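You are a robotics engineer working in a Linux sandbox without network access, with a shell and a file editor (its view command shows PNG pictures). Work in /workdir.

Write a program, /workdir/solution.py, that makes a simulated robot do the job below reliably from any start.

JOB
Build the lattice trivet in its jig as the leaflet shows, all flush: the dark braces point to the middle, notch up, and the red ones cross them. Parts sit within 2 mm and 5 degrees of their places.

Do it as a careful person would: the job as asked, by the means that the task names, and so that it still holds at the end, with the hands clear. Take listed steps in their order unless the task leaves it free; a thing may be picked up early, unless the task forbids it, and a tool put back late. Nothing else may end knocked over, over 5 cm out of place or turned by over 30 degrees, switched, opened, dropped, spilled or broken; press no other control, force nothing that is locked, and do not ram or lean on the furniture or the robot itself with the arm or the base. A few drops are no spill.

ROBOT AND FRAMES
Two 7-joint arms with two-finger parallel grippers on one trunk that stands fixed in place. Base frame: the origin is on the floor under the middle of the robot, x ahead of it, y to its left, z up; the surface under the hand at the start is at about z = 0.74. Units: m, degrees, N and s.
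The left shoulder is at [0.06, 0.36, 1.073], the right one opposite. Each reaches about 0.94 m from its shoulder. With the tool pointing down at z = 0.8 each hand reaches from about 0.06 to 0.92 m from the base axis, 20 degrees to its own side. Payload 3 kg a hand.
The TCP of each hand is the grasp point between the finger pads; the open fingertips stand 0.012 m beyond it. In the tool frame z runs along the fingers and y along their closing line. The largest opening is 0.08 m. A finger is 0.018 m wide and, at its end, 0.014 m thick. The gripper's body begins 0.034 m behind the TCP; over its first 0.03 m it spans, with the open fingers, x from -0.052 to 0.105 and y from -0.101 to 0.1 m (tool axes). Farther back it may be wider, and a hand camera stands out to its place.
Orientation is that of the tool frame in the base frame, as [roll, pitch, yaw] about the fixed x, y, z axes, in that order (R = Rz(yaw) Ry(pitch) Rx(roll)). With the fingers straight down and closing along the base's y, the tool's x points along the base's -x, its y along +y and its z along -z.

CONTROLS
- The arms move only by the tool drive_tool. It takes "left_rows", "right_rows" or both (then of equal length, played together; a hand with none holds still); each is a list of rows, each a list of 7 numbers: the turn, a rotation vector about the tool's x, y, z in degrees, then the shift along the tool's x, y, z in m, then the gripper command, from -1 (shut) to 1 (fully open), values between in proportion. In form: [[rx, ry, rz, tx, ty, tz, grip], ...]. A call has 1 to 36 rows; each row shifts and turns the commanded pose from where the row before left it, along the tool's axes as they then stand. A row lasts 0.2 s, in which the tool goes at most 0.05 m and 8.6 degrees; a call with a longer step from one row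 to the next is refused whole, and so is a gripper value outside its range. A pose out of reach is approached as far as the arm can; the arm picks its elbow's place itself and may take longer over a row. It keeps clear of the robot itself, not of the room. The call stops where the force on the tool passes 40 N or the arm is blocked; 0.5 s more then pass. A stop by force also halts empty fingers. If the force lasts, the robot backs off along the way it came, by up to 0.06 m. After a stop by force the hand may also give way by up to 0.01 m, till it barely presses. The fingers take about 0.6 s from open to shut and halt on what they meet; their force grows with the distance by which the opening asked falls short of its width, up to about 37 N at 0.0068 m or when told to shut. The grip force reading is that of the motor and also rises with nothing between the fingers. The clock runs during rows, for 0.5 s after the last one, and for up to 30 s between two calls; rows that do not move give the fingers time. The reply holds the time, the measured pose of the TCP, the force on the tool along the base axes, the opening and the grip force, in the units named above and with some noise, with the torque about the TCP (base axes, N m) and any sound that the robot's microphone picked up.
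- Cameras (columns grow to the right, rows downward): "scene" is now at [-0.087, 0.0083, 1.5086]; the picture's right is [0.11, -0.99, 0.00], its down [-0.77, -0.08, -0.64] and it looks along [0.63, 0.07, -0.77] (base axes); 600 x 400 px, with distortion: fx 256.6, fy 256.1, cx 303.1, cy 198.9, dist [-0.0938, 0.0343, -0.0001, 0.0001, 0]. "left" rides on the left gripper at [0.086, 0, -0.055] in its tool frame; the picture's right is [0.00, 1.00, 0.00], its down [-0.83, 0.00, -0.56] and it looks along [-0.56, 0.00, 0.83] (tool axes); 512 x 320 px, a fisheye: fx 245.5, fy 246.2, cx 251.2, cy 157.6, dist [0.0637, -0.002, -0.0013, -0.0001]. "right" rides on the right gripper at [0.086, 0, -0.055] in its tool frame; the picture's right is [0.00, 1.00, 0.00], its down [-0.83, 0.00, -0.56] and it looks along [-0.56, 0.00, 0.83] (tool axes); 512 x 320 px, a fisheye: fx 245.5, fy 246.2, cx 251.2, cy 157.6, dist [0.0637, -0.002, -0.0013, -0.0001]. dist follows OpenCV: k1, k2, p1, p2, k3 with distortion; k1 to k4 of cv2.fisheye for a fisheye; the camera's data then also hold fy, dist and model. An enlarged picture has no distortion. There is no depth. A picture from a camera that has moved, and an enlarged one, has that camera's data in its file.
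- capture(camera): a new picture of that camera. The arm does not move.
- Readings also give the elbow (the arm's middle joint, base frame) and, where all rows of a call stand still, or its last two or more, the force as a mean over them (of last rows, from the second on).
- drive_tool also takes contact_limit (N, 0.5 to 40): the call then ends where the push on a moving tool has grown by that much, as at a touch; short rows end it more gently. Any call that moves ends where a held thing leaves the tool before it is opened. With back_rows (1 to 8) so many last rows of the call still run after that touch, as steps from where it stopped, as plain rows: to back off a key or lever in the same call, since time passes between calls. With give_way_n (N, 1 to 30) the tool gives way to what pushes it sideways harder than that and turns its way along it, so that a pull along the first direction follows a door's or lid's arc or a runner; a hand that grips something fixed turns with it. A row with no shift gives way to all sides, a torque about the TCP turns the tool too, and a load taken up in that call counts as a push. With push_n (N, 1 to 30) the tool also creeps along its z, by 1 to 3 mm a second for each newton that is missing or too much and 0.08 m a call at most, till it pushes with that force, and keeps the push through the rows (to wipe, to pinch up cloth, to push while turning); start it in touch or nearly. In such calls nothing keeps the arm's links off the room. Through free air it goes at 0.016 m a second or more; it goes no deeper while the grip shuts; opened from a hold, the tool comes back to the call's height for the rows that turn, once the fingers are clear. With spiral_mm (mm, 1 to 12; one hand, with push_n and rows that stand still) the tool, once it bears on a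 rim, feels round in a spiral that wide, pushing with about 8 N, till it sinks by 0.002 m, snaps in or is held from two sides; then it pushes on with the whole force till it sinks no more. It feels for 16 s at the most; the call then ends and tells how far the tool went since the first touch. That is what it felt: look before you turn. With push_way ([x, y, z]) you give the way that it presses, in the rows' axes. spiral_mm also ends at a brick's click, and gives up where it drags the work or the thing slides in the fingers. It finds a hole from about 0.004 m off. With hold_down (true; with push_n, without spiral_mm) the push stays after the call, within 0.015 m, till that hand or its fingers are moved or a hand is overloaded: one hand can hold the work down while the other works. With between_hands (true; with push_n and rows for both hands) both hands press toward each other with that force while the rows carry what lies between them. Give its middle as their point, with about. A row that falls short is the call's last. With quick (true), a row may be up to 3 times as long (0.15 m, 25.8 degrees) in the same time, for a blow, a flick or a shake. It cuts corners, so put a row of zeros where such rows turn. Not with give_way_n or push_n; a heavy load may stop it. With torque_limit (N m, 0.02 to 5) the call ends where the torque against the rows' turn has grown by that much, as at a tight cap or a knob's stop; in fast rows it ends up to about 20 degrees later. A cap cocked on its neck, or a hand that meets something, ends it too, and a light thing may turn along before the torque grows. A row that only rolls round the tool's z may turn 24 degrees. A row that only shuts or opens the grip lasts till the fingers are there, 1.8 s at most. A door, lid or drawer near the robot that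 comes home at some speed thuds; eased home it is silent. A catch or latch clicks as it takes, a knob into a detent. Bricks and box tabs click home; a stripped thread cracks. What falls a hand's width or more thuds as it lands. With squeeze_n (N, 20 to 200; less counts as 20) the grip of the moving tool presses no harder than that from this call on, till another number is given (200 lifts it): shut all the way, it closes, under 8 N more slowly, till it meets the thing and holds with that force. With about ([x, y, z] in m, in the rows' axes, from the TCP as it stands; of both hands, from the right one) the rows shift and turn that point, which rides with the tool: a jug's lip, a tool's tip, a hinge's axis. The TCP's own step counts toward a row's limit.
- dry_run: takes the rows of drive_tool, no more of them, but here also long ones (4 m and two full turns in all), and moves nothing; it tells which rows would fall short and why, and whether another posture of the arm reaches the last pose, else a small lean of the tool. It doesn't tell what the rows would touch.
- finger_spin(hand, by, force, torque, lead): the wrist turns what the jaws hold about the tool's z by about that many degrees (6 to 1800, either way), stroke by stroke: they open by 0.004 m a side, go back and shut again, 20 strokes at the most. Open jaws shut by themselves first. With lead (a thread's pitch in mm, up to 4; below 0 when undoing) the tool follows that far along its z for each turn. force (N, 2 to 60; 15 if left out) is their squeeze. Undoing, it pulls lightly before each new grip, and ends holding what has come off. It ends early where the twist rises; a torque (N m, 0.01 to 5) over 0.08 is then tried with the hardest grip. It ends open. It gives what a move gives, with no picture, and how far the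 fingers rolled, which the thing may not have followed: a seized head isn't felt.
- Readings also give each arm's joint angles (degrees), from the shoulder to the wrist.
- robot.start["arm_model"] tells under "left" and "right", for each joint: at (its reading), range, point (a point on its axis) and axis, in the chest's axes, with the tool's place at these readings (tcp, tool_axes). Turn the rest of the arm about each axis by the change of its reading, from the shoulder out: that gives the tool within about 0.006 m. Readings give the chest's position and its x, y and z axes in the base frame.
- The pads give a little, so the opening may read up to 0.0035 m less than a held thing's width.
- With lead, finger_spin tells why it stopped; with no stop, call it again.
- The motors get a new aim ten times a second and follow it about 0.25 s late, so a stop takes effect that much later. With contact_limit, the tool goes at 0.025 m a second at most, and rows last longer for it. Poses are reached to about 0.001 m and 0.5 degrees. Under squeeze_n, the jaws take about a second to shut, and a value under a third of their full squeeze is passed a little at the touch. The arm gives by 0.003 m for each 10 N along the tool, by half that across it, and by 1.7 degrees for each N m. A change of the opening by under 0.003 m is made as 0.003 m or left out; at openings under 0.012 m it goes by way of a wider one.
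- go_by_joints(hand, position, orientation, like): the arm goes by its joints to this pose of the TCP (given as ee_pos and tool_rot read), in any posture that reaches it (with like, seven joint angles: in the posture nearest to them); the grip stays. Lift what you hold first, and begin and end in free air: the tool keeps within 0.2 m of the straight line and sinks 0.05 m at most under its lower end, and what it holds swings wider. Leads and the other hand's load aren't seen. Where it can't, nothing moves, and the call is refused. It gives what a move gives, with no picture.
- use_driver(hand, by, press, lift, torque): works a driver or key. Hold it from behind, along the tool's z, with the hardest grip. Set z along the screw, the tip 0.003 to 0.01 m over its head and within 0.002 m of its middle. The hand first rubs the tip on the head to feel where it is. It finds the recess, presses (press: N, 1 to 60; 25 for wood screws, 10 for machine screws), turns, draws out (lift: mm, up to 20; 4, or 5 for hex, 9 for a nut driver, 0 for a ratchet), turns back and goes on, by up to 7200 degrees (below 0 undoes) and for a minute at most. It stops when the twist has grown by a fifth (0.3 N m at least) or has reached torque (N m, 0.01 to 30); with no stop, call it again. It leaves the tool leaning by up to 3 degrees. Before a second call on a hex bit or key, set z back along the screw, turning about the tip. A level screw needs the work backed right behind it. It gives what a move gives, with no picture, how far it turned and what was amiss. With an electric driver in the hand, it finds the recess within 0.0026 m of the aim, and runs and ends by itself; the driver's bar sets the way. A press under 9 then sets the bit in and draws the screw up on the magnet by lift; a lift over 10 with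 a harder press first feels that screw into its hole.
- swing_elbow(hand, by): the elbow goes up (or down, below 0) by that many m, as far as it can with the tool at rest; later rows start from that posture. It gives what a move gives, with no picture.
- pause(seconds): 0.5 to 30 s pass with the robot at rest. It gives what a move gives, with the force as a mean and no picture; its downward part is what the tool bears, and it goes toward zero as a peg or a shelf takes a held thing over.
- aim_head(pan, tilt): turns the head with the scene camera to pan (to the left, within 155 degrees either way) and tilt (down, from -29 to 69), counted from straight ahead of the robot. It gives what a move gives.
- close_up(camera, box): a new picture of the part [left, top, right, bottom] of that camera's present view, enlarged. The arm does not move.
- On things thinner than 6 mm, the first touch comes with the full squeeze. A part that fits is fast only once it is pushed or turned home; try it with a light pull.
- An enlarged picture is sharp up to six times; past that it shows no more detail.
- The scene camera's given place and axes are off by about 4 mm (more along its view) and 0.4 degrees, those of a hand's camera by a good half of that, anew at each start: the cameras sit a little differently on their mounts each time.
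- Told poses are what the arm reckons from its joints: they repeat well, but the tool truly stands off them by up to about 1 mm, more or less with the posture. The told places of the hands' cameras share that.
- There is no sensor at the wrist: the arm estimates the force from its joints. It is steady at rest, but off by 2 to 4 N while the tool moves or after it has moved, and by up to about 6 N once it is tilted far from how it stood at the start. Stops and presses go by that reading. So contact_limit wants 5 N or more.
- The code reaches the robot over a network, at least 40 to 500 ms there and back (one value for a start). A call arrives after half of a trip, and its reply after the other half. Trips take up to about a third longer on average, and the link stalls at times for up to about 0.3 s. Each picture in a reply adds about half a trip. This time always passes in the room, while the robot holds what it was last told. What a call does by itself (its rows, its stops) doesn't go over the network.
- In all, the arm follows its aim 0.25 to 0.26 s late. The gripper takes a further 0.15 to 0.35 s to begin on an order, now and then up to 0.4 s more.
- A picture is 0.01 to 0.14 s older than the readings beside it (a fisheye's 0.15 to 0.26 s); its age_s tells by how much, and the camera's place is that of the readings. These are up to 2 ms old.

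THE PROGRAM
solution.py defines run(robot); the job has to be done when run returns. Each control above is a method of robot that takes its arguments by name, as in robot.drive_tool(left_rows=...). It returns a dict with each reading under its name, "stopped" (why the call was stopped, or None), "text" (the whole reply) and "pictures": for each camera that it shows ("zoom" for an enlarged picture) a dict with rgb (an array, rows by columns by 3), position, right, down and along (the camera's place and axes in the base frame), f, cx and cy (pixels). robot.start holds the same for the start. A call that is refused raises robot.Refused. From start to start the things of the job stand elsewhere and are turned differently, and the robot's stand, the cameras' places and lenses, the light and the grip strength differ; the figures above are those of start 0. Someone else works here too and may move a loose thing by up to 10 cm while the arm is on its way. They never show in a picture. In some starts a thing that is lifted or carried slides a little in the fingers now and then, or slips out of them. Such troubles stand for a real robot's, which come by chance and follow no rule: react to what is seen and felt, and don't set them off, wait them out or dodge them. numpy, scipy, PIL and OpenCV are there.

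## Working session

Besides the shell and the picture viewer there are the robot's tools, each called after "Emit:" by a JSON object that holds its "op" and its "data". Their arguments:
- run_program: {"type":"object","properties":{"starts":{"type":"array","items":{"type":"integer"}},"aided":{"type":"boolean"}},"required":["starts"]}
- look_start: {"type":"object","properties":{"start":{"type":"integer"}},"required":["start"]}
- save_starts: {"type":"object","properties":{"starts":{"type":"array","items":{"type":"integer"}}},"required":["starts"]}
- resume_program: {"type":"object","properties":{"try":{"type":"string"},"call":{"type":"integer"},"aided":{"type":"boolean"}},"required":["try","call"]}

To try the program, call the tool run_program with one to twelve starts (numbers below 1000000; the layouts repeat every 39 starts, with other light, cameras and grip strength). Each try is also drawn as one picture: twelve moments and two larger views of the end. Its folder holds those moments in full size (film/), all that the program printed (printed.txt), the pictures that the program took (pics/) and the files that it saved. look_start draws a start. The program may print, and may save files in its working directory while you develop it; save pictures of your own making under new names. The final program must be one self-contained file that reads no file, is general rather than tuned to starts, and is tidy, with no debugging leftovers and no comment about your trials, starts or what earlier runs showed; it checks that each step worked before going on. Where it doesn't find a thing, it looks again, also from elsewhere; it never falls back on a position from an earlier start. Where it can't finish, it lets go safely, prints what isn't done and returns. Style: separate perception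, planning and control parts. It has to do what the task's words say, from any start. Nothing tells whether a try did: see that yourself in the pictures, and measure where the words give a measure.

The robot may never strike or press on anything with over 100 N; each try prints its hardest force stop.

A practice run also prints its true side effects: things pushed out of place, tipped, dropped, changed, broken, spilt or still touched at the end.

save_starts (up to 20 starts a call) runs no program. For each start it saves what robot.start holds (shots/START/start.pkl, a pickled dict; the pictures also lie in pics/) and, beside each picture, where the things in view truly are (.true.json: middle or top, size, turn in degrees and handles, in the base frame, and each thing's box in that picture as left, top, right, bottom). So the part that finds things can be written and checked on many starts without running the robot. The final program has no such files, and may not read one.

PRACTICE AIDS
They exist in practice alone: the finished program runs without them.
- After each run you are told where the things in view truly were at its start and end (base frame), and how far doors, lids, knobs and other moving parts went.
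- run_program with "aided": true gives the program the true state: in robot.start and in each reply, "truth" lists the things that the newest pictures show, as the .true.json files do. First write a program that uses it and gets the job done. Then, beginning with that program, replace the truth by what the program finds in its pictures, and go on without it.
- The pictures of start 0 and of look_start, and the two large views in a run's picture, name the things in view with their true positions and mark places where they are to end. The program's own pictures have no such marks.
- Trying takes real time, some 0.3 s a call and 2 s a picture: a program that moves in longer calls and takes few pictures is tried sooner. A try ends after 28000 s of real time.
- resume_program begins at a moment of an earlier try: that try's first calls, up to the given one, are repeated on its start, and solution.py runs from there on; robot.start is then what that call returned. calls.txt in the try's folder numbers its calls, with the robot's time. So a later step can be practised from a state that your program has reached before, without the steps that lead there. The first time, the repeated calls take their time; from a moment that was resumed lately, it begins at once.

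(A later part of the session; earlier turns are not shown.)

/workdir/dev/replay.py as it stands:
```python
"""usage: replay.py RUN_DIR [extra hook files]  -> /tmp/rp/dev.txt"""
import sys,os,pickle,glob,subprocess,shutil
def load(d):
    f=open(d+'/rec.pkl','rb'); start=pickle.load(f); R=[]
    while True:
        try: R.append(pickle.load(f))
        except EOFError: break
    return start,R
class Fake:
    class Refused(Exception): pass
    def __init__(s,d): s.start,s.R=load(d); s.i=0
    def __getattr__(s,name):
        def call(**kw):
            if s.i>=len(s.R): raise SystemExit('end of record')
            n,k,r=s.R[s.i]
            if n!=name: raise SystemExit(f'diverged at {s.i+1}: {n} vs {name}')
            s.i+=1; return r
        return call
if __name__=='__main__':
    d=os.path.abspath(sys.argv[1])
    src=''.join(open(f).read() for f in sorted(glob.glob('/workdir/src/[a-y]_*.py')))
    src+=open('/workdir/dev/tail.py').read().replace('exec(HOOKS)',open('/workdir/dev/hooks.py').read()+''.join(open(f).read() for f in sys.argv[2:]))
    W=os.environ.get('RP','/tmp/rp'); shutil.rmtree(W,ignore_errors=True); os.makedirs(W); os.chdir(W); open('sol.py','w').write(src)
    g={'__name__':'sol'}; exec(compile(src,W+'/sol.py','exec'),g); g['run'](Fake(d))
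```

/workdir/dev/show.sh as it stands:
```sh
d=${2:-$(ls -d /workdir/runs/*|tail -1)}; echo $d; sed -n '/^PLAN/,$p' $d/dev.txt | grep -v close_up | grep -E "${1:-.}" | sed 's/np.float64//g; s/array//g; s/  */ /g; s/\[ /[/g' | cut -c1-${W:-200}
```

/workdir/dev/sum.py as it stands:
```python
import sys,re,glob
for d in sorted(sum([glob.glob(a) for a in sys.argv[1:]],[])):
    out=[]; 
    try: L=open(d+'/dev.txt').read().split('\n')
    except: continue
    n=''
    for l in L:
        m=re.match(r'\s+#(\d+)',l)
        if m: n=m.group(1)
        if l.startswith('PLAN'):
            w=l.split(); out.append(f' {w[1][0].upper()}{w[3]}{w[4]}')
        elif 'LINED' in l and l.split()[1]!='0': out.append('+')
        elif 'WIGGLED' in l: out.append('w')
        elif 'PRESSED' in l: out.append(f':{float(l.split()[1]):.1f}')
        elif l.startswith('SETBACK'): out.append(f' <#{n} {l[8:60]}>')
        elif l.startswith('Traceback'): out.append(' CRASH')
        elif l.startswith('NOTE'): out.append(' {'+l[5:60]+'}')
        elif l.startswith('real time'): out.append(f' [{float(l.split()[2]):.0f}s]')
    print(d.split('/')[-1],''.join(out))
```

Emit:
{"op": "run_program", "data": {"starts": [0,1,2,3,4,5,6,7,52,54,56,58]}}

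```text
start 0: the program ran to its end; ended at 1070 s after 538 calls; force stops 0; side effects: none; picture: runs/021_start0/film.png
truly, at the start (base frame, m): 
truly, at the end (base frame, m):

start 1: the program ran to its end; ended at 1063 s after 551 calls; force stops 0; side effects: none; picture: runs/021_start1/film.png
truly, at the start (base frame, m): lattice bar middle [0.443, -0.095, 0.748], turned 93.0 degrees; lattice bar middle [0.664, 0.193, 0.749], turned -1.0 degrees; dark brace middle [0.756, -0.185, 0.748], turned -106.0 degrees; red brace middle [0.585, 0.419, 0.748], turned -10.0 degrees; lattice bar middle [0.501, -0.27, 0.748], turned -90.0 degrees; lattice bar middle [0.654, 0.253, 0.749], turned 0.0 degrees; dark brace middle [0.761, -0.283, 0.748], turned 62.0 degrees; red brace middle [0.523, 0.287, 0.748], turned -16.0 degrees; lattice bar middle [0.672, -0.241, 0.748], turned -115.0 degrees; lattice bar middle [0.801, 0.293, 0.749], turned -1.0 degrees; dark brace middle [0.796, -0.167, 0.748], turned -93.0 degrees; red brace middle [0.79, 0.442, 0.748], turned -19.0 degrees; lattice bar middle [0.574, -0.254, 0.748], turned 93.0 degrees; lattice bar middle [0.692, 0.334, 0.749], turned -8.0 degrees; dark brace middle [0.935, -0.282, 0.748], turned 116.0 degrees; red brace middle [0.776, 0.389, 0.748], turned -7.0 degrees
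truly, at the end (base frame, m): lattice bar middle [0.706, 0.035, 0.76], turned 90.0 degrees; lattice bar middle [0.675, 0.128, 0.761], turned 0.0 degrees; dark brace middle [0.737, -0.027, 0.76], turned 135.0 degrees; red brace middle [0.737, -0.027, 0.76], turned 45.0 degrees; lattice bar middle [0.768, 0.035, 0.76], turned -90.0 degrees; lattice bar middle [0.675, 0.004, 0.761], turned 0.0 degrees; dark brace middle [0.737, 0.097, 0.76], turned 45.0 degrees; red brace middle [0.737, 0.097, 0.76], turned 135.0 degrees; lattice bar middle [0.582, 0.035, 0.76], turned -90.0 degrees; lattice bar middle [0.675, -0.058, 0.761], turned 0.0 degrees; dark brace middle [0.613, 0.097, 0.76], turned 135.0 degrees; red brace middle [0.613, -0.027, 0.76], turned -45.0 degrees; lattice bar middle [0.644, 0.035, 0.76], turned 90.0 degrees; lattice bar middle [0.675, 0.066, 0.761], turned 0.0 degrees; dark brace middle [0.613, -0.027, 0.76], turned 45.0 degrees; red brace middle [0.613, 0.097, 0.76], turned 45.0 degrees

start 2: the program ran to its end; ended at 1280 s after 668 calls; force stops 0; side effects: none; picture: runs/021_start2/film.png
truly, at the start (base frame, m): 
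truly, at the end (base frame, m): lattice bar middle [0.718, 0.035, 0.76], turned -90.0 degrees; lattice bar middle [0.625, -0.058, 0.761], turned 0.0 degrees; dark brace middle [0.687, 0.097, 0.76], turned 45.0 degrees; red brace middle [0.687, 0.097, 0.76], turned 135.0 degrees; lattice bar middle [0.656, 0.035, 0.76], turned -90.0 degrees; lattice bar middle [0.625, 0.066, 0.761], turned 0.0 degrees; dark brace middle [0.564, -0.027, 0.76], turned -135.0 degrees; red brace middle [0.687, -0.027, 0.76], turned 45.0 degrees; lattice bar middle [0.594, 0.035, 0.76], turned 90.0 degrees; lattice bar middle [0.625, 0.004, 0.761], turned -180.0 degrees; dark brace middle [0.563, 0.097, 0.76], turned 135.0 degrees; red brace middle [0.564, -0.028, 0.76], turned -45.0 degrees; lattice bar middle [0.532, 0.035, 0.76], turned -90.0 degrees; lattice bar middle [0.625, 0.128, 0.761], turned 0.0 degrees; dark brace middle [0.687, -0.027, 0.76], turned 135.0 degrees; red brace middle [0.563, 0.097, 0.76], turned 45.0 degrees

start 3: the program ran to its end; ended at 1156 s after 615 calls; force stops 0; side effects: none; picture: runs/021_start3/film.png
truly, at the start (base frame, m): lattice bar middle [0.481, -0.367, 0.748], turned 60.0 degrees; lattice bar middle [0.577, 0.152, 0.749], turned -4.0 degrees; dark brace middle [0.687, -0.257, 0.748], turned -89.0 degrees; red brace middle [0.531, 0.403, 0.748], turned -10.0 degrees; lattice bar middle [0.439, -0.03, 0.748], turned 75.0 degrees; lattice bar middle [0.618, 0.193, 0.749], turned 4.0 degrees; dark brace middle [0.707, -0.366, 0.748], turned -91.0 degrees; red brace middle [0.599, 0.327, 0.748], turned -9.0 degrees; lattice bar middle [0.641, -0.299, 0.748], turned -95.0 degrees; lattice bar middle [0.625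, 0.244, 0.749], turned -4.0 degrees; dark brace middle [0.727, -0.255, 0.748], turned -78.0 degrees; red brace middle [0.657, 0.382, 0.748], turned 2.0 degrees; lattice bar middle [0.857, -0.426, 0.748], turned -124.0 degrees; lattice bar middle [0.628, 0.281, 0.749], turned -2.0 degrees; dark brace middle [0.742, -0.38, 0.748], turned -76.0 degrees; red brace middle [0.797, 0.3, 0.748], turned -7.0 degrees
truly, at the end (base frame, m):

start 4: the program ran to its end; ended at 1016 s after 541 calls; force stops 0; side effects: none; picture: runs/021_start4/film.png
truly, at the start (base frame, m): 
truly, at the end (base frame, m):

start 5: the program ran to its end; ended at 1440 s after 678 calls; force stops 0; side effects: none; picture: runs/021_start5/film.png
truly, at the start (base frame, m): lattice bar middle [0.614, -0.106, 0.748], turned -3.0 degrees; lattice bar middle [0.693, 0.217, 0.749], turned 5.0 degrees; dark brace middle [0.792, -0.161, 0.748], turned -119.0 degrees; red brace middle [0.679, 0.453, 0.748], turned 10.0 degrees; lattice bar middle [0.661, -0.243, 0.748], turned -103.0 degrees; lattice bar middle [0.735, 0.25, 0.749], turned 0.0 degrees; dark brace middle [0.786, -0.394, 0.748], turned -77.0 degrees; red brace middle [0.621, 0.386, 0.748], turned -14.0 degrees; lattice bar middle [0.719, -0.253, 0.748], turned -93.0 degrees; lattice bar middle [0.731, 0.286, 0.749], turned 1.0 degrees; dark brace middle [0.861, -0.201, 0.748], turned -102.0 degrees; red brace middle [0.821, 0.409, 0.748], turned 8.0 degrees; lattice bar middle [0.45, -0.203, 0.748], turned 87.0 degrees; lattice bar middle [0.729, 0.346, 0.749], turned 0.0 degrees; dark brace middle [0.851, -0.277, 0.748], turned 156.0 degrees; red brace middle [0.724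, 0.39, 0.748], turned -18.0 degrees
truly, at the end (base frame, m): lattice bar middle [0.756, 0.035, 0.76], turned 90.0 degrees; lattice bar middle [0.725, 0.004, 0.761], turned 0.0 degrees; dark brace middle [0.788, 0.097, 0.76], turned -135.0 degrees; red brace middle [0.663, 0.097, 0.76], turned 45.0 degrees; lattice bar middle [0.694, 0.035, 0.76], turned -90.0 degrees; lattice bar middle [0.725, 0.128, 0.761], turned 0.0 degrees; dark brace middle [0.787, -0.027, 0.76], turned -45.0 degrees; red brace middle [0.787, 0.097, 0.76], turned -45.0 degrees; lattice bar middle [0.632, 0.035, 0.76], turned -90.0 degrees; lattice bar middle [0.725, -0.058, 0.761], turned -180.0 degrees; dark brace middle [0.663, -0.027, 0.76], turned 45.0 degrees; red brace middle [0.663, -0.027, 0.76], turned 135.0 degrees; lattice bar middle [0.818, 0.035, 0.76], turned 90.0 degrees; lattice bar middle [0.725, 0.066, 0.761], turned 180.0 degrees; dark brace middle [0.663, 0.097, 0.76], turned 135.0 degrees; red brace middle [0.787, -0.027, 0.76], turned 45.0 degrees

start 6: the program ran to its end; ended at 1265 s after 628 calls; force stops 0; side effects: none; picture: runs/021_start6/film.png
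truly, at the start (base frame, m): 
truly, at the end (base frame, m): lattice bar middle [0.594, 0.035, 0.76], turned -90.0 degrees; lattice bar middle [0.625, 0.128, 0.761], turned 0.0 degrees; dark brace middle [0.688, 0.097, 0.76], turned -135.0 degrees; red brace middle [0.687, -0.027, 0.76], turned 45.0 degrees; lattice bar middle [0.656, 0.035, 0.76], turned -90.0 degrees; lattice bar middle [0.625, 0.004, 0.761], turned 0.0 degrees; dark brace middle [0.687, -0.026, 0.76], turned 135.0 degrees; red brace middle [0.688, 0.097, 0.76], turned 134.0 degrees; lattice bar middle [0.718, 0.035, 0.76], turned 90.0 degrees; lattice bar middle [0.625, -0.058, 0.761], turned 0.0 degrees; dark brace middle [0.563, 0.097, 0.76], turned 135.0 degrees; red brace middle [0.563, -0.027, 0.76], turned -45.0 degrees; lattice bar middle [0.532, 0.035, 0.76], turned -90.0 degrees; lattice bar middle [0.625, 0.066, 0.761], turned 0.0 degrees; dark brace middle [0.564, -0.027, 0.76], turned -135.0 degrees; red brace middle [0.563, 0.097, 0.76], turned 45.0 degrees

start 7: the program ran to its end; ended at 1477 s after 708 calls; force stops 0; side effects: none; picture: runs/021_start7/film.png
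truly, at the start (base frame, m): lattice bar middle [0.714, -0.345, 0.748], turned -84.0 degrees; lattice bar middle [0.673, 0.223, 0.749], turned -1.0 degrees; dark brace middle [0.783, -0.232, 0.748], turned -94.0 degrees; red brace middle [0.638, 0.435, 0.748], turned -22.0 degrees; lattice bar middle [0.631, -0.213, 0.748], turned 110.0 degrees; lattice bar middle [0.735, 0.25, 0.749], turned 0.0 degrees; dark brace middle [0.778, -0.425, 0.748], turned 35.0 degrees; red brace middle [0.57, 0.28, 0.748], turned 0.0 degrees; lattice bar middle [0.526, -0.187, 0.748], turned -85.0 degrees; lattice bar middle [0.775, 0.29, 0.749], turned 8.0 degrees; dark brace middle [0.832, -0.189, 0.748], turned -115.0 degrees; red brace middle [0.859, 0.434, 0.748], turned 37.0 degrees; lattice bar middle [0.755, -0.245, 0.748], turned -90.0 degrees; lattice bar middle [0.72, 0.335, 0.749], turned 2.0 degrees; dark brace middle [0.916, -0.274, 0.748], turned -61.0 degrees; red brace middle [0.683, 0.374, 0.748], turned -6.0 degrees
truly, at the end (base frame, m):

start 52: the program ran to its end; ended at 1119 s after 549 calls; force stops 1, the hardest at 40 N; side effects: none; picture: runs/021_start52/film.png
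truly, at the start (base frame, m): lattice bar middle [0.375, -0.065, 0.748], turned -120.0 degrees; lattice bar middle [0.621, 0.225, 0.749], turned 1.0 degrees; dark brace middle [0.698, -0.169, 0.748], turned 86.0 degrees; red brace middle [0.539, 0.408, 0.748], turned -9.0 degrees; lattice bar middle [0.519, -0.276, 0.748], turned -113.0 degrees; lattice bar middle [0.635, 0.25, 0.749], turned 0.0 degrees; dark brace middle [0.695, -0.303, 0.748], turned -86.0 degrees; red brace middle [0.555, 0.358, 0.748], turned -16.0 degrees; lattice bar middle [0.629, -0.254, 0.748], turned -110.0 degrees; lattice bar middle [0.717, 0.28, 0.749], turned 0.0 degrees; dark brace middle [0.747, -0.271, 0.748], turned -137.0 degrees; red brace middle [0.707, 0.418, 0.748], turned -31.0 degrees; lattice bar middle [0.885, -0.375, 0.748], turned 51.0 degrees; lattice bar middle [0.629, 0.307, 0.749], turned 0.0 degrees; dark brace middle [0.642, -0.416, 0.748], turned -93.0 degrees; red brace middle [0.77, 0.345, 0.748], turned 17.0 degrees
truly, at the end (base frame, m): lattice bar middle [0.718, 0.035, 0.76], turned -90.0 degrees; lattice bar middle [0.625, -0.059, 0.761], turned 0.0 degrees; dark brace middle [0.687, -0.027, 0.76], turned -45.0 degrees; red brace middle [0.688, 0.097, 0.76], turned -45.0 degrees; lattice bar middle [0.656, 0.035, 0.76], turned -90.0 degrees; lattice bar middle [0.625, 0.128, 0.761], turned 0.0 degrees; dark brace middle [0.564, -0.028, 0.76], turned -135.0 degrees; red brace middle [0.687, -0.027, 0.76], turned 45.0 degrees; lattice bar middle [0.594, 0.035, 0.76], turned -90.0 degrees; lattice bar middle [0.625, 0.066, 0.761], turned 0.0 degrees; dark brace middle [0.563, 0.097, 0.76], turned 135.0 degrees; red brace middle [0.563, 0.097, 0.76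], turned 45.0 degrees; lattice bar middle [0.532, 0.035, 0.76], turned 90.0 degrees; lattice bar middle [0.625, 0.004, 0.761], turned 0.0 degrees; dark brace middle [0.688, 0.097, 0.76], turned 45.0 degrees; red brace middle [0.564, -0.027, 0.76], turned -45.0 degrees

start 54: the program ran to its end; ended at 1368 s after 654 calls; force stops 0; side effects: none; picture: runs/021_start54/film.png
truly, at the start (base frame, m): 
truly, at the end (base frame, m): lattice bar middle [0.756, 0.035, 0.76], turned -90.0 degrees; lattice bar middle [0.725, -0.058, 0.761], turned -180.0 degrees; dark brace middle [0.787, -0.027, 0.76], turned -45.0 degrees; red brace middle [0.787, -0.027, 0.76], turned 45.0 degrees; lattice bar middle [0.694, 0.035, 0.76], turned -90.0 degrees; lattice bar middle [0.725, 0.128, 0.761], turned 0.0 degrees; dark brace middle [0.787, 0.097, 0.76], turned -135.0 degrees; red brace middle [0.787, 0.097, 0.76], turned -45.0 degrees; lattice bar middle [0.818, 0.035, 0.76], turned 90.0 degrees; lattice bar middle [0.725, 0.066, 0.761], turned 180.0 degrees; dark brace middle [0.663, 0.097, 0.76], turned 135.0 degrees; red brace middle [0.663, 0.097, 0.76], turned 45.0 degrees; lattice bar middle [0.632, 0.035, 0.76], turned -90.0 degrees; lattice bar middle [0.725, 0.005, 0.761], turned 180.0 degrees; dark brace middle [0.663, -0.026, 0.76], turned 45.0 degrees; red brace middle [0.663, -0.026, 0.76], turned 135.0 degrees

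start 56: the program ran to its end; ended at 1118 s after 562 calls; force stops 0; side effects: none; picture: runs/021_start56/film.png
truly, at the start (base frame, m): lattice bar middle [0.614, -0.181, 0.748], turned -91.0 degrees; lattice bar middle [0.655, 0.253, 0.749], turned 4.0 degrees; dark brace middle [0.698, -0.107, 0.748], turned -80.0 degrees; red brace middle [0.462, 0.435, 0.748], turned 4.0 degrees; lattice bar middle [0.539, -0.219, 0.748], turned -75.0 degrees; lattice bar middle [0.655, 0.295, 0.749], turned -5.0 degrees; dark brace middle [0.699, -0.204, 0.748], turned -103.0 degrees; red brace middle [0.566, 0.423, 0.748], turned 4.0 degrees; lattice bar middle [0.343, -0.029, 0.748], turned -112.0 degrees; lattice bar middle [0.582, 0.349, 0.749], turned 2.0 degrees; dark brace middle [0.743, -0.151, 0.748], turned -83.0 degrees; red brace middle [0.82, 0.342, 0.748], turned 5.0 degrees; lattice bar middle [0.654, -0.183, 0.748], turned -86.0 degrees; lattice bar middle [0.611, 0.387, 0.749], turned 4.0 degrees; dark brace middle [0.861, -0.241, 0.748], turned -28.0 degrees; red brace middle [0.82, 0.419, 0.748], turned -20.0 degrees
truly, at the end (base frame, m): lattice bar middle [0.594, 0.085, 0.76], turned -90.0 degrees; lattice bar middle [0.625, 0.178, 0.761], turned 0.0 degrees; dark brace middle [0.688, 0.147, 0.76], turned 46.0 degrees; red brace middle [0.688, 0.147, 0.76], turned 134.0 degrees; lattice bar middle [0.656, 0.085, 0.76], turned -90.0 degrees; lattice bar middle [0.625, -0.008, 0.761], turned 0.0 degrees; dark brace middle [0.688, 0.024, 0.76], turned 135.0 degrees; red brace middle [0.688, 0.024, 0.76], turned 45.0 degrees; lattice bar middle [0.718, 0.085, 0.76], turned -90.0 degrees; lattice bar middle [0.625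, 0.054, 0.761], turned 0.0 degrees; dark brace middle [0.563, 0.147, 0.76], turned -45.0 degrees; red brace middle [0.563, 0.023, 0.76], turned -45.0 degrees; lattice bar middle [0.532, 0.085, 0.76], turned -90.0 degrees; lattice bar middle [0.625, 0.116, 0.761], turned 0.0 degrees; dark brace middle [0.563, 0.023, 0.76], turned 45.0 degrees; red brace middle [0.563, 0.147, 0.76], turned 45.0 degrees

start 58: the program ran to its end; ended at 1235 s after 581 calls; force stops 0; side effects: none; picture: runs/021_start58/film.png
truly, at the start (base frame, m): 
truly, at the end (base frame, m): lattice bar middle [0.756, 0.085, 0.76], turned -90.0 degrees; lattice bar middle [0.725, 0.116, 0.761], turned 0.0 degrees; dark brace middle [0.787, 0.147, 0.76], turned 45.0 degrees; red brace middle [0.787, 0.147, 0.76], turned 135.0 degrees; lattice bar middle [0.694, 0.085, 0.76], turned -90.0 degrees; lattice bar middle [0.725, -0.008, 0.761], turned 180.0 degrees; dark brace middle [0.663, 0.023, 0.76], turned 45.0 degrees; red brace middle [0.787, 0.023, 0.76], turned 45.0 degrees; lattice bar middle [0.818, 0.085, 0.76], turned -90.0 degrees; lattice bar middle [0.725, 0.178, 0.761], turned 0.0 degrees; dark brace middle [0.663, 0.147, 0.76], turned -45.0 degrees; red brace middle [0.663, 0.023, 0.76], turned 135.0 degrees; lattice bar middle [0.632, 0.085, 0.76], turned -90.0 degrees; lattice bar middle [0.725, 0.054, 0.761], turned 180.0 degrees; dark brace middle [0.787, 0.023, 0.76], turned -45.0 degrees; red brace middle [0.663, 0.147, 0.76], turned 45.0 degrees
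```

```bash
cd /workdir; sed -i 's/XXXX//' dev/sum.py; python3 dev/sum.py 'runs/021*' | sed 's/{check proud \[\] gone \[\] *}/✓/g; s/:-\?[01]\.[0-9]//g'; cat runs/021*/printed.txt; grep -n '40 N\|passed' runs/021_start52/dev.txt runs/021_start52/calls.txt | cut -c1-250
```

```text
021_start0  L1lw L2rw L3rw L4rwww+w U1l U2l U3l U4l D1l D2r D3r D4r R1l R2l R3l R4l ✓ [1223s]
021_start1  L1rw L2r L3rw L4rw U1l U2l U3l U4l D1r D2r D3rF D3r D4rF D4r R1l R2l R3l R4l+ ✓ [1203s]
021_start2  L1r L2r L3r <#98 a bar is not in the right hand> L3rF L3rw L4rF L4r U1l <#216 the bar has slid in the fingers> U1rF U1r U2lwww U3l <#344 the bar has slid in the fingers> ✓ U3r U4l D1r D2r+ D3r D4r R1l R2l R3l R4l ✓ [1502s]
021_start3  L1r <#46 a bar is not in the right hand> L1rF <#68 a bar is not in the right hand> ✓ L1r <#90 a bar is not in the right hand> ✓ L1r L2rw L3rw L4r U1lw U2l U3l U4l D1r D2r D3r D4rF D4r R1l R2l R3l R4l ✓ [1372s]
021_start4  L1l+ L2r L3r L4r U1l U2l U3l U4l <#257 a bar is not in the left hand> ✓ U4l D1r D2r D3r D3r+ D4r R1l R2l R3l R4l ✓ [1188s]
021_start5  L1l <#45 a bar is not in the left hand> L1lF <#69 a bar is not in the left hand> L1lF L1lwww+ww L2r L3r L4r U1l U2l U3l U4lw D1rF D1l D2r D3r D4rF D4r R1l R2lF R2r R3l R4l ✓ [1581s]
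021_start52  L1rwww+w L2r L3r L4r U1l U2l U3l <#238 the fingers met something beside a bar> ✓ U3l U4l D1r D2r D3r D4r R1l R2l+ R3l R4l ✓ [1282s]
021_start54  L1lwww L2rw L3r L4r U1l U2l U3l U4l D1rF D1l D2rF D2r+ D3rF D3r D4rF D4r R1l R2lF R2r R3l R4lF R4l ✓ [1500s]
021_start56  L1r L2r L3r L4r U1l U2l U3l U4l D1l D2r D3rF D3r D4rF D4r R1l R2l R3l R4lF R4l ✓ [1286s]
021_start58  L1l L2l L3r L4r U1l U2l U3l U4l D1rF D1l D2rF D2l D3rF D3l D4rF D4r R1l R2l R3l R4lF R4l ✓ [1387s]
021_start6  L1r L2rw L3r <#111 a bar is not in the right hand> L3rF L3l <#150 a bar is not in the left hand> ✓ L3l L4rw U1l U2l U3l U4l D1r D2r D3rF D3r D4rF D4r R1l R2l R3l R4l ✓ [1433s]
021_start7  L1l L2r L3r L4rw U1l U2l U3l <#249 the bar has slid in the fingers> ✓ U3r <#281 the bar has slid in the fingers> ✓ U3r U4l D1rF D1l D2r D3r+ D4rF D4r R1l R2lF R2r+ R3l R4l <#660 a red brace is not in the left hand> ✓ R4l ✓ [1624s]
runs/021_start52/dev.txt:37:      #34 t=71.9 l n=27 [564.9  84.9 764.5] [-180.0, -0.2, 139.8] F [1.0, -0.7, 0.9] w 0.0093 stopped in row 16 (left hand): the force on the tool passed its limit at 40 N (the reading
```

View /workdir/runs/021_start0/film.png

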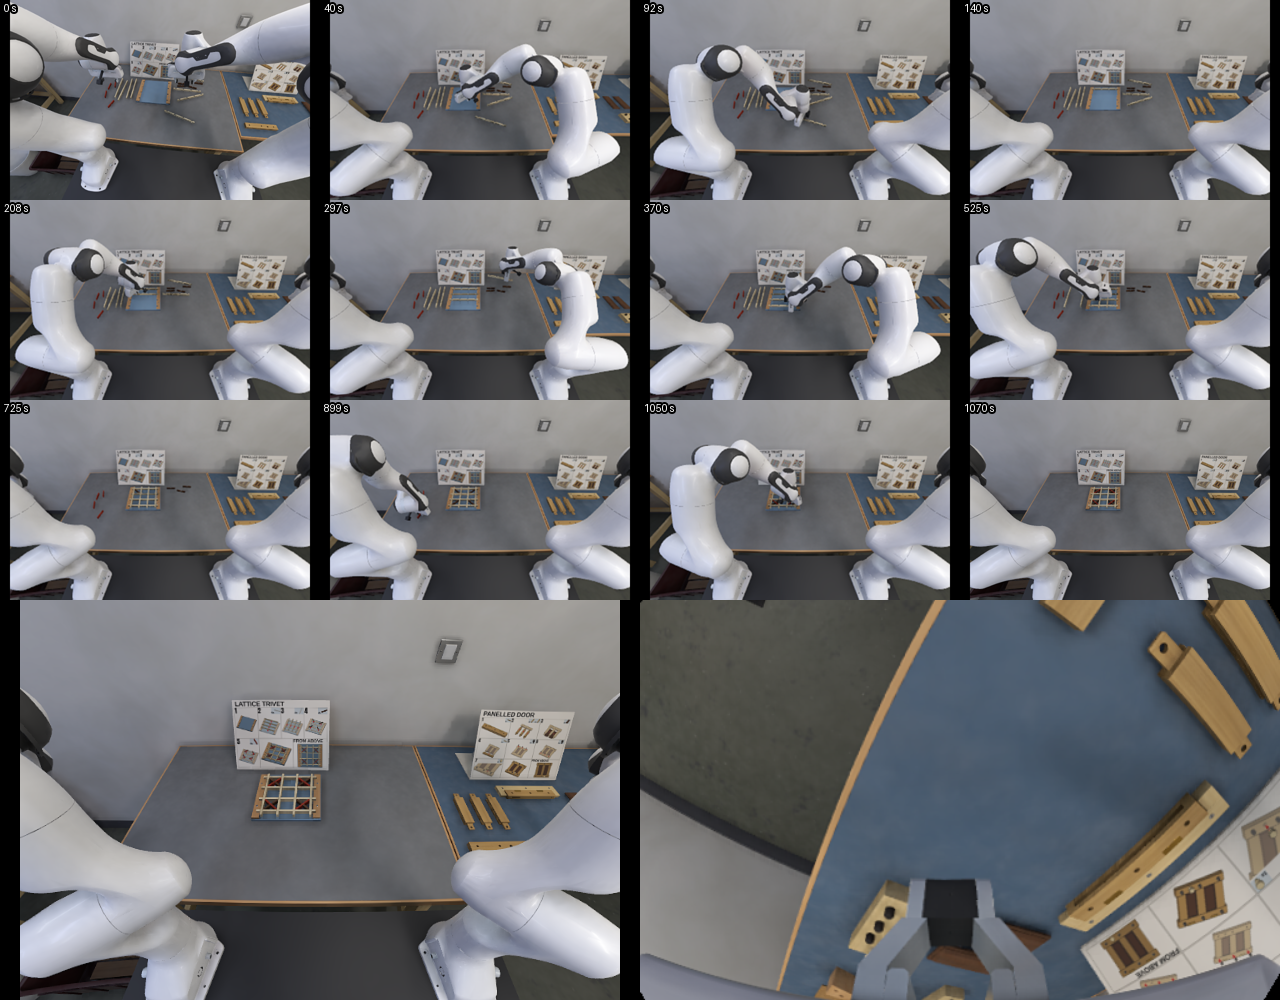

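```bash
cd /workdir && python3 - <<'EOF'
import sys; sys.path.insert(0,'/workdir/dev')
from replay import load
s,R=load('/workdir/runs/021_start52')
for i in (31,32,33,34):
    r=R[i][2]; print(i+1,R[i][0],{k:v for k,v in R[i][1].items() if 'rows' not in k}, r['left_grip_width'], r['left_gripper_force'], r['left_ee_pos'], r['stopped'])
print(R[33][2]['text'][-700:])
EOF
W=170 bash dev/show.sh '.' runs/021_start52 | awk '/PLAN lower bar 2/{exit} 1' | tail -62|head -50
```

```text
32 drive_tool {} 0.0 27.9 [0.5648, 0.0848, 0.8233] None
33 drive_tool {} 0.0 28.1 [0.5647, 0.0851, 0.7845] None
34 drive_tool {'contact_limit': 7} 0.0093 3.2 [0.5649, 0.0849, 0.7645] stopped in row 16 (left hand): the force on the tool passed its limit at 40 N (the readings are from after the stop); the commanded pose is now the measured one
35 drive_tool {} 0.0 0.1 [0.5646, 0.0843, 0.8135] None
72]
right_ee_pos: [0.3499, -0.8599, 0.9296]
right_tool_rot: [179.8, -0.1, 120.1]
right_wrist_force: [1.4, -2.0, -0.9]
right_wrist_torque: [0.19, 0.1, -0.02]
right_grip_width: 0.0
right_gripper_force: 25.3
right_joint angles: [-56.1, 15.5, -4.0, 120.4, 1.8, 44.2, -1.3]
right_elbow: [0.1471, -0.4989, 1.3551]
left joints allow a turn about the tool's z of: [240.0, -170.0]
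chest position: [-0.0, 0.0001, 1.0729]
chest axes: [[1.0, 0.0, 0.0], [0.0, 1.0, 0.0], [0.0, 0.0, 1.0]]
head pan, tilt: [0.0, 48.1]
stops so far: 1, the hardest at 40 N
stopped in row 16 (left hand): the force on the tool passed its limit at 40 N (the readings are from after the stop); the commanded pose is now the measured one
 #46 t=111.2 r n=3 [344.7 -117.9 813.4] [180.0, 0.2, -119.0] F [0.9, -0.7, 0.3] w 0.007 
 #47 t=115.0 r n=15 [716.7 -26.1 813.7] [-176.9, 0.3, -89.9] F [-0.6, -0.8, 1.0] w 0.007 
 SIGHT h [0.43 0.13 0.45 0.09 0.23 -0.24] arm [-0.05 -0.06 -0.13 0.32] part-goal [0.28 -1.7 40.24 -0.2 0.02 -0.09] sup 0.9 0.93 lat [0. 0. 0.]
 HEIGHTS [40.31 40.24] 40.3
 #49 t=117.1 r n=2 [716.6 -24.8 813.9] [-176.9, 2.3, -89.7] F [0.3, -0.8, 0.6] w 0.007 
 #50 t=119.9 r n=10 [717.3 -24.5 785.9] [-176.9, 2.3, -89.6] F [0.7, -0.3, 0.7] w 0.007 
 SIGHT h [0.71 0.13 0.31 0.17 0.27 -0.29] arm [-0.11 0.19 -0.23 0.27] part-goal [2.06 -0.3 14.85 -0.32 -1.99 0.2 ] sup 0.84 0.86 lat [0. 0. 0.]
 HEIGHTS [11. 18.7] 12.7
 #52 t=122.2 r n=3 [717.3 -25.5 784.7] [-176.9, 1.6, -90.1] F [0.8, -1.4, -0.7] w 0.007 
 #53 t=123.6 r n=3 [717.2 -25.5 785. ] [-176.8, 2.0, -89.7] F [0.5, -1.6, -0.2] w 0.007 
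 LINED 0 [0.22 0.22 -0.42 0.41 -0.08 -0.13]
 #54 t=124.7 r n=2 [717.5 -25.2 780.6] [-176.7, 1.6, -89.7] F [-0.6, -1.9, 4.3] w 0.007 
 #55 t=126.2 r n=4 [717.8 -25.9 779.5] [-176.8, 0.4, -89.7] F [-0.1, -1.3, 4.5] w 0.007 
 #56 t=127.6 r n=4 [718. -26.3 779.2] [-177.0, 0.5, -89.7] F [1.4, -1.1, 0.0] w 0.007 stopped in row 3 (right hand): the force on the tool changed by as much as was asked
 SIGHT h [0.8 0.15 -0.17 0.36 2.33 -0.31] arm [0.41 0.12 -0.02 0.26] part-goal [-1.18 -0.72 4.23 -0.48 1.88 0.23] sup 0.8 0.89 lat [0. 0. 0.]
 HEIGHTS [7.95 0.56] 6.3
 #58 t=136.3 r n=35 [717.6 -28.3 778.7] [-176.6, 0.8, -89.8] F [1.2, 1.2, 10.5] w 0.007 
 WIGGLED
 SIGHT h [0.5 0.03 -0.29 -0.52 2.57 -0.27] arm [0.09 -0.11 -0.04 0.27] part-goal [-2.57 -0.7 3.84 0.05 1.92 0.05] sup 0.76 0.88 lat [0. 0. 0.]
 HEIGHTS [7.63 0.1 ] 5.9
 #60 t=145.1 r n=35 [717.6 -30.9 778.5] [-176.5, 0.7, -89.8] F [0.2, 2.3, 10.3] w 0.007 
 WIGGLED
 SIGHT h [0.33 0.02 -0.37 -0.74 2.48 -0.31] arm [0.08 -0.05 -0.21 0.31] part-goal [-5. -0.61 3.9 0.15 1.92 0.06] sup 0.8 0.89 lat [0. 0. 0.]
 HEIGHTS [7.66 0.16] 6.0
 #62 t=153.8 r n=35 [717.9 -33.6 778.5] [-177.0, 0.6, -89.9] F [-1.5, 1.0, 12.8] w 0.007 
 WIGGLED
 SIGHT h [0.2 0.01 -0.47 -0.86 2.48 -0.33] arm [-0.12 -0.01 -0.15 0.31] part-goal [-7.39 -0.79 3.84 0.79 2.01 0.01] sup 0.77 0.9 lat [0. 0. 0.]
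 HEIGHTS [7.78 -0.06] 6.0
 #64 t=156.0 r n=2 [715.9 -28.4 783.4] [-177.1, 2.0, -89.4] F [-0.6, -1.5, -0.3] w 0.007 
 #65 t=156.9 r n=1 [717.5 -26.2 791.9] [-177.1, 2.0, -89.4] F [-0.4, -1.6, -0.7] w 0.007 
 SIGHT h [-0.19 0.06 -0.21 -0.45 2.44 -0.19] arm [-0.2 -0.1 -0.21 0.27] part-goal [0.84 -0.85 18.71 0.57 0.47 0.34] sup 0.86 0.89 lat [0. 0. 0.]
 HEIGHTS [19.68 17.79] 19.3
 #67 t=159.1 r n=2 [717.5 -25.3 791.8] [-176.6, 4.0, -89.4] F [0.1, -1.0, -0.2] w 0.007 
 #68 t=160.4 r n=3 [717.6 -25.6 784.8] [-176.5, 4.0, -89.4] F [0.1, -0.7, 0.8] w 0.007 
 SIGHT h [0. 0.11 -0.26 0.06 2.42 -0.25] arm [-0.11 -0.12 -0.07 0.26] part-goal [1.55 -0.84 13.69 -0.52 -1.54 0.27] sup 0.87 0.87 lat [0. 0. 0.]
 HEIGHTS [10.74 16.69] 12.1
 #70 t=162.8 r n=3 [716.9 -25.9 784.7] [-177.0, 4.4, -89.4] F [0.2, -0.1, 0.3] w 0.007 
 #71 t=164.2 r n=3 [716.7 -25.5 784.7] [-176.9, 4.2, -90.0] F [-0.4, -0.5, 0.4] w 0.007 
 #72 t=165.6 r n=3 [717.1 -25.5 784.6] [-176.8, 4.2, -89.6] F [-0.2, -0.6, 0.9] w 0.007 
 LINED 1 [-0.48 0. -0.41 0.22 -0.13 -0.09]
 #73 t=166.7 r n=2 [717.1 -25.6 777.7] [-176.8, 4.2, -89.6] F [-0.6, -1.0, 0.9] w 0.007 
 #74 t=168.3 r n=4 [717.3 -27.8 776.7] [-176.8, 3.0, -89.5] F [-1.4, 0.7, 3.5] w 0.007 
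 #75 t=169.6 r n=3 [717.3 -27.9 774.8] [-176.8, 2.9, -89.6] F [-0.8, -1.1, 1.4] w 0.007 stopped in row 3 (right hand): the force on the tool changed by as much as was ask
 SIGHT h [0.6 0.11 -0.65 -0.02 1.21 -0.32] arm [-0.12 -0.17 -0.39 0.24] part-goal [-1.37 -0.04 4.35 -0.19 -1.5 0.23] sup 0.83 0.89 lat [0. 0. 0.]
 HEIGHTS [1.44 7.25] 2.7
 #77 t=178.2 r n=35 [717.8 -27.8 773. ] [-176.8, 2.5, -89.8] F [-0.1, 2.2, 11.7] w 0.007 
 WIGGLED
 SIGHT h [-0.04 0.06 -0.57 -0.25 2.58 -0.34] arm [0.17 -0.02 -0.21 0.24] part-goal [-1.25 -0.46 0.42 0.08 0.23 0.08] sup 0.82 0.89 lat [0. 0. 0.]
 HEIGHTS [0.89 -0.02] 0.7
 #79 t=180.3 r n=3 [717.8 -27.8 772.9] [-176.8, 2.6, -89.8] F [-4.6, -0.6, 22.2] w 0.007 
```

```bash
cd /workdir && f(){ W=150 bash dev/show.sh 'PLAN|SIGHT|HEIGHTS|LINED|WIGG|RELEASE|SETB' runs/$1 | awk "/PLAN $2/{f=1} /PLAN $3/{exit} f" | sed 's/arm \[[^]]*\]//; s/lat .*//' | paste -sd' ' | sed 's/ SIGHT/\nSIGHT/g; s/ PLAN/\nPLAN/g; s/  */ /g' | tail -${4:-12}; echo; }; f 021_start0 'lower bar 4' 'upper bar 1'; f 021_start5 'lower bar 1' 'lower bar 2'; f 021_start54 'lower bar 1' 'lower bar 2';  f 021_start2 'upper bar 1' 'upper bar 4' 24; f 021_start7 'upper bar 3' 'upper bar 4' 14
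```

```text
PLAN lower bar 4 r 0.43 b0[824,-171]73 pick [-180, 0, -107] put [532.04 135.67] [-180, 0, -90] 24 
SIGHT h [-0.7 0. 0.86 0.07 1.71 -0.19] part-goal [1.11 -0.73 36.2 -0.15 1.96 -0.03] sup 0.88 0.91 HEIGHTS [40.03 32.37] 38.3 
SIGHT h [-0.81 -0.04 0.83 -0.02 2.14 -0.17] part-goal [1.28 -0.51 11.06 -0.08 -0.93 -0.52] sup 0.77 0.85 HEIGHTS [9.25 12.89] 10.0 LINED 0 [-0.52 -0.23 -0.21 0.06 -0.03 -0.18] 
SIGHT h [-0.62 -0.03 0.67 0.25 2.54 -0.12] part-goal [-0.74 -1.26 7.39 -0.48 -0.28 0.07] sup 0.77 0.87 HEIGHTS [6.85 7.93] 7.1 WIGGLED 
SIGHT h [-1.24 0.01 0.82 0.66 3.74 -0.42] part-goal [-1.79 -0.73 4.09 -1.13 1.15 0.44] sup 0.78 0.86 HEIGHTS [6.35 1.84] 5.4 WIGGLED 
SIGHT h [-0.99 0.04 0.42 0.67 4.06 -0.58] part-goal [-4.05 -0.92 4.02 -1.1 1.59 0.34] sup 0.81 0.87 HEIGHTS [7.14 0.9 ] 5.8 WIGGLED 
SIGHT h [-1.09 0.02 0.31 0.59 4.16 -0.36] part-goal [-6.26 -0.93 4.02 -1.08 1.71 0.4 ] sup 0.81 0.83 HEIGHTS [7.35 0.65] 5.9 
SIGHT h [-0.97 0.07 0.22 0.69 4.19 -0.22] part-goal [1.59 -0.26 21.9 -0.65 0.25 0.29] sup 0.86 0.87 HEIGHTS [22.4 21.41] 22.2 
SIGHT h [-0.66 0.05 -0. 0.53 4.36 -0.18] part-goal [0.36 -0.61 12.77 -0.02 -1.36 -0.21] sup 0.81 0.86 HEIGHTS [10.1 15.44] 11.3 LINED 1 [0.14 -0.08 0.21 0.09 -0.16 -0.19] 
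SIGHT h [-0.71 0.03 -0.03 0.6 4.43 -0.08] part-goal [-1.09 -0.25 1.14 -0.11 -0.24 0.13] sup 0.84 0.85 HEIGHTS [0.66 1.61] 0.9 WIGGLED 
SIGHT h [-1.05 0.01 0.07 0.64 4.74 -0.2 ] part-goal [-0.99 -0.49 0.33 -0.41 0.06 0.05] sup 0.8 0.86 HEIGHTS [0.44 0.22] 0.4 RELEASE

PLAN lower bar 1 l 2.62 b0[537,80]90 pick [180, 0, 90] put [817.44 35.18] [174, 0, 90] 24 
SIGHT h [-0.35 -0.33 -0.1 -0.29 0.31 -0.03] part-goal [1.05 -3.37 39.49 0.09 0.38 0.23] sup 0.89 0.85 HEIGHTS [40.42 38.84] 39.2 
SIGHT h [1.85 -0.38 -0.72 -0.79 0.07 -0.01] part-goal [1.82 -0.93 13.11 -0.42 1.99 0.36] sup 0.75 0.87 HEIGHTS [17.09 9.18] 11.0 LINED 0 [-0.08 0.22 0.59 -0.01 0.05 0.19] 
SIGHT h [1.65 -0.33 -0.97 -0.12 0.47 -0.11] part-goal [0.84 -2.3 7.97 0.08 0.23 0.09] sup 0.72 0.82 HEIGHTS [8.62 7.7 ] 7.9 WIGGLED 
SIGHT h [-0.36 -0.32 -0.48 -0.24 2. 0.18] part-goal [0.8 -1.29 3.77 -0.29 -1.8 -0.59] sup 0.79 0.82 HEIGHTS [0.26 7.51] 5.9 WIGGLED 
SIGHT h [-0.8 -0.33 -0.36 -0.29 2.13 0.11] part-goal [0.8 -1.25 3.8 -0.12 -1.72 -0.53] sup 0.8 0.82 HEIGHTS [0.45 7.35] 5.8 WIGGLED 
SIGHT h [-1.26 -0.35 -0.31 -0.61 2.28 -0.04] part-goal [0.82 -1.08 3.67 -0.65 -1.79 -0.51] sup 0.77 0.85 HEIGHTS [0.18 7.34] 5.8 
SIGHT h [-1.51 -0.34 -0.17 -0.37 2.23 0.09] part-goal [-4.58 -1.98 18.84 0.12 -0.22 -0.13] sup 0.9 0.84 HEIGHTS [18.49 19.39] 19.2 
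SIGHT h [-1.2 -0.34 -0.3 -0.41 2.22 0.06] part-goal [-0.19 -0.88 13.88 0.08 1.72 0.08] sup 0.82 0.86 HEIGHTS [17.25 10.53] 12.0 LINED 1 [-0.28 -0.07 -0.41 0.08 -0.12 -0.08] 
SIGHT h [-0.95 -0.34 -0.52 -0.54 1.65 -0.03] part-goal [1.27 -0.86 3.95 -0.03 1.31 0.39] sup 0.81 0.86 HEIGHTS [6.65 1.38] 2.5 WIGGLED 
SIGHT h [-1. -0.31 -0.7 -0.46 1.32 -0.26] part-goal [1.44 -1.83 3.72 0.04 1.32 0.68] sup 0.75 0.85 HEIGHTS [6.6 1.18] 2.4 WIGGLED 
SIGHT h [-1.83 -0.3 -0.33 -0.24 2.92 0.09] part-goal [1.13 -0.52 0.41 -0.16 -0.13 0.13] sup 0.81 0.84 HEIGHTS [0.23 0.69] 0.6 RELEASE

PLAN lower bar 1 l 3.41 b0[502,-105]87 pick [180, 0, 87] put [817.41 35.13] [171, 0, 90] 24 
SIGHT h [-0.9 -0.59 -0.29 0.01 -0.04 -0.33] part-goal [0.34 -6.11 38.71 -0.21 -0. 0.2 ] sup 0.88 0.89 HEIGHTS [39.25 39.13] 39.2 
SIGHT h [-0.73 -0.62 -0.4 -0.59 0.02 -0.23] part-goal [-1.51 -2.44 12.91 -0.76 1.59 -0.14] sup 0.83 0.89 HEIGHTS [16.15 10.11] 11.4 LINED 0 [0.3 -0.22 0.03 0.14 0.12 0.17] 
SIGHT h [1.26 -0.59 -0.59 -0.73 -1. -0.42] part-goal [2.49 -0.24 2.2 0.15 1.01 0.07] sup 0.72 0.91 HEIGHTS [4.18 0.23] 1.1 WIGGLED 
SIGHT h [1.34 -0.54 -0.92 -0.58 -1.06 -0.66] part-goal [2.89 -0.49 2.34 0.27 1.22 0.07] sup 0.7 0.9 HEIGHTS [4.75 -0. ] 1.1 WIGGLED 
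SIGHT h [0.97 -0.52 -0.98 -0.57 -0.98 -0.69] part-goal [2.92 -0.46 2.53 0.01 1.32 0.11] sup 0.67 0.89 HEIGHTS [5.14 -0.02] 1.1 WIGGLED 
SIGHT h [-1.28 -0.48 -0.99 0.5 0.79 -0.66] part-goal [1.45 0.05 0.88 0.93 -0.25 -0.07] sup 0.78 0.89 HEIGHTS [0.35 1.36] 1.2 RELEASE

PLAN upper bar 1 l 0.3 b180[552,295]2 pick [180, 0, 2] put [624.49 3.85] [180, 0, 0] 24 
SIGHT h [-0.52 -0.15 -0.58 0.2 0.99 -0.06] part-goal [-1.13 -0.37 -39.28 0.2 1.01 0.4 ] sup 0.81 0.85 HEIGHTS [37.3 41.26] 40.4 
SIGHT h [0.28 -0.16 -0.49 0.37 1.66 -0. ] part-goal [0.92 -0.74 -20.8 -0.15 0.24 0.46] sup 0.98 0.85 HEIGHTS [20.33 21.27] 21.1 SETBACK the bar has slid in the fingers 
SIGHT h [0.19 -0.18 -0.23 0.19 1.73 0.05] part-goal [-182.56 71.52 -40.62 -0.06 -0.05 -89.24] sup 0.96 0.92 RELEASE
PLAN upper bar 1 rF 0.25 d0![712,-132,759][0,12,-81] pick [180, 12, -81] put [592.88 -169.63] [180, 0, 0] 23 
SIGHT h [-1.54 0.46 3.79 0.03 4.39 0.06] part-goal [-2.47 -0.86 46.99 0.13 -4.7 0.08] sup 0.98 0.83 RELEASE
PLAN upper bar 1 r 0.29 b180[443,-71]-90 pick [-180, 0, -90] put [624.37 3.74] [180, 0, 0] 24 
SIGHT h [0.14 0.45 0.62 -0.02 -0.3 0.19] part-goal [-0.49 -0.1 -38.9 -0.28 -0.01 0.32] sup 0.96 0.87 HEIGHTS [38.92 38.88] 38.9 
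SIGHT h [0.19 0.46 0.53 0.1 -0.27 0.16] part-goal [0.71 -0.09 -20.79 -0.18 0.04 -0.18] sup 0.99 0.85 HEIGHTS [20.71 20.87] 20.8 LINED 0 [-0.11 0.01 -0.63 -0.18 0.04 -0.07] 
SIGHT h [0.25 0.47 0.55 0.16 -0.4 0.15] part-goal [0.5 0.26 -0.12 -0.1 -0.19 -0.01] sup 0.99 0.87 HEIGHTS [0.49 -0.24] -0.1 RELEASE
PLAN upper bar 2 l 0.32 b180[606,261]0 pick [180, 0, 0] put [624.88 65.61] [180, 0, 0] 24 
SIGHT h [-0.63 -0.21 0.05 0.08 -0.03 -0.07] part-goal [-0.84 -0.24 -41.26 -0.44 -0.06 0.49] sup 0.85 0.86 HEIGHTS [41.37 41.15] 41.2 
SIGHT h [-0.55 -0.19 -0.13 0.26 -0.09 -0.02] part-goal [-0.78 0.17 -21.54 -0.26 -0.13 0.54] sup 0.99 0.83 HEIGHTS [21.8 21.29] 21.4 LINED 0 [0.24 0.12 -0.4 -0.26 -0.13 -0.04] 
SIGHT h [-0.44 -0.19 -0.31 0.28 -0.28 0.02] part-goal [0.53 0.18 -0.94 -0.21 -0.37 0.04] sup 0.98 0.87 HEIGHTS [1.67 0.21] 0.5 WIGGLED 
SIGHT h [-0.73 -0.2 -0.46 0.34 -0.57 -0. ] part-goal [0.51 0.37 -0.94 -0.28 -0.39 0.19] sup 0.98 0.87 HEIGHTS [1.71 0.18] 0.5 WIGGLED 
SIGHT h [-0.9 -0.19 -0.57 0.29 -0.7 0.08] part-goal [0.53 0.33 -1.08 -0.28 -0.48 0.23] sup 0.98 0.86 HEIGHTS [2.02 0.13] 0.5 WIGGLED 
SIGHT h [-0.99 -0.18 -0.72 0.37 -0.64 0.01] part-goal [0.6 0.2 -1.09 -0.23 -0.37 0.24] sup 0.97 0.83 HEIGHTS [1.81 0.38] 0.7 RELEASE
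PLAN upper bar 3 l 0.96 b180[597,198]-4 pick [180, 0, 176] put [624.85 -58.57] [180, 0, 180] 24 
SIGHT h [-0.6 -0.43 1.93 -0.23 1.66 0.16] part-goal [0.2 1.17 -36.04 -0.2 -1.62 0.67] sup 0.84 0.88 HEIGHTS [39.21 32.87] 37.8 SETBACK the bar has slid in the fingers 
SIGHT h [-0.88 -0.35 1.45 -0.58 0.66 0.08] part-goal [-181.27 60.45 -43.33 -1.25 1.63 90.07] sup 0.91 0.92 RELEASE
PLAN upper bar 3 r 0.92 b180[443,-120]-90 pick [180, 0, -90] put [625.02 -58.26] [180, 0, 0] 24 
SIGHT h [-0.72 0.41 0.33 -0.28 -0.17 0.18] part-goal [-1.11 -0.55 -39.76 -0.69 -0.08 0.02] sup 0.9 0.87 HEIGHTS [39.92 39.62] 39.7 
SIGHT h [-0.66 0.44 0.27 -0.1 -0.17 0.15] part-goal [-0.02 -1.01 -20.52 0.11 -0.03 0.05] sup 0.96 0.91 HEIGHTS [20.59 20.47] 20.5 LINED 0 [-0.34 -0.5 -0.79 0.11 -0.03 -0.02] 
SIGHT h [-0.61 0.44 0.16 -0.28 -0.23 0.13] part-goal [-0.14 -0.44 -0.36 -0.17 -0.07 -0.02] sup 0.94 0.91 HEIGHTS [0.51 0.22] 0.3 RELEASE

PLAN upper bar 3 l 1.74 b180[672,223]-1 pick [180, 0, -1] put [725.08 -58.28] [-180, 0, -180] 14 
SIGHT h [-0.69 -0.36 0.35 0.06 -0.31 0.36] part-goal [1.74 0.63 -39.01 -0.23 -0.02 0.47] sup 0.52 0.9 HEIGHTS [39.05 38.97] 39.0 SETBACK the bar has slid in the fingers 
SIGHT h [-0.98 -0.18 -0.57 0.07 3.15 0.28] part-goal [235.36 40.3 -36.58 -3.82 2.08 120.09] sup 0.98 0.91 RELEASE
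PLAN upper bar 3 r 0.96 b180[489,-19]60 pick [-180, 0, -120] put [725.21 -58.11] [180, 0, -180] 24 
SIGHT h [-0.52 0.14 0.28 -0.05 -0. 0.1 ] part-goal [-0.05 -0.11 -41.1 0.7 0.31 0.09] sup 0.51 0.87 HEIGHTS [40.49 41.72] 40.8 SETBACK the bar has slid in the fingers 
SIGHT h [-0.72 0.16 0.14 0. -0.3 0.02] part-goal [-187.68 11.7 -41.15 0.04 1. -120. ] sup 0.99 0.86 RELEASE
PLAN upper bar 3 r 1.45 b180[539,-69]-60 pick [180, -7, -60] put [725.19 -58.05] [180, -7, 0] 24 
SIGHT h [-0.6 0.04 -0.63 -0.45 0.25 0.01] part-goal [0.59 -0.05 -39.36 0.29 0.48 0.35] sup 0.96 0.91 HEIGHTS [38.42 40.3 ] 39.9 
SIGHT h [-0.58 0.09 -0.71 -0.17 0.25 0.08] part-goal [1.16 -0.01 -19.66 0.6 0.63 -0.11] sup 0.97 0.93 HEIGHTS [18.43 20.89] 20.3 LINED 0 [-0.17 -0.06 0.15 -0.2 0.03 0.06] 
SIGHT h [-0.28 0.13 -1.02 -0.03 0.37 -0.01] part-goal [0.37 -0.05 -0.92 -0.2 0.09 -0.1 ] sup 0.94 0.87 HEIGHTS [0.75 1.09] 1.0 RELEASE
```

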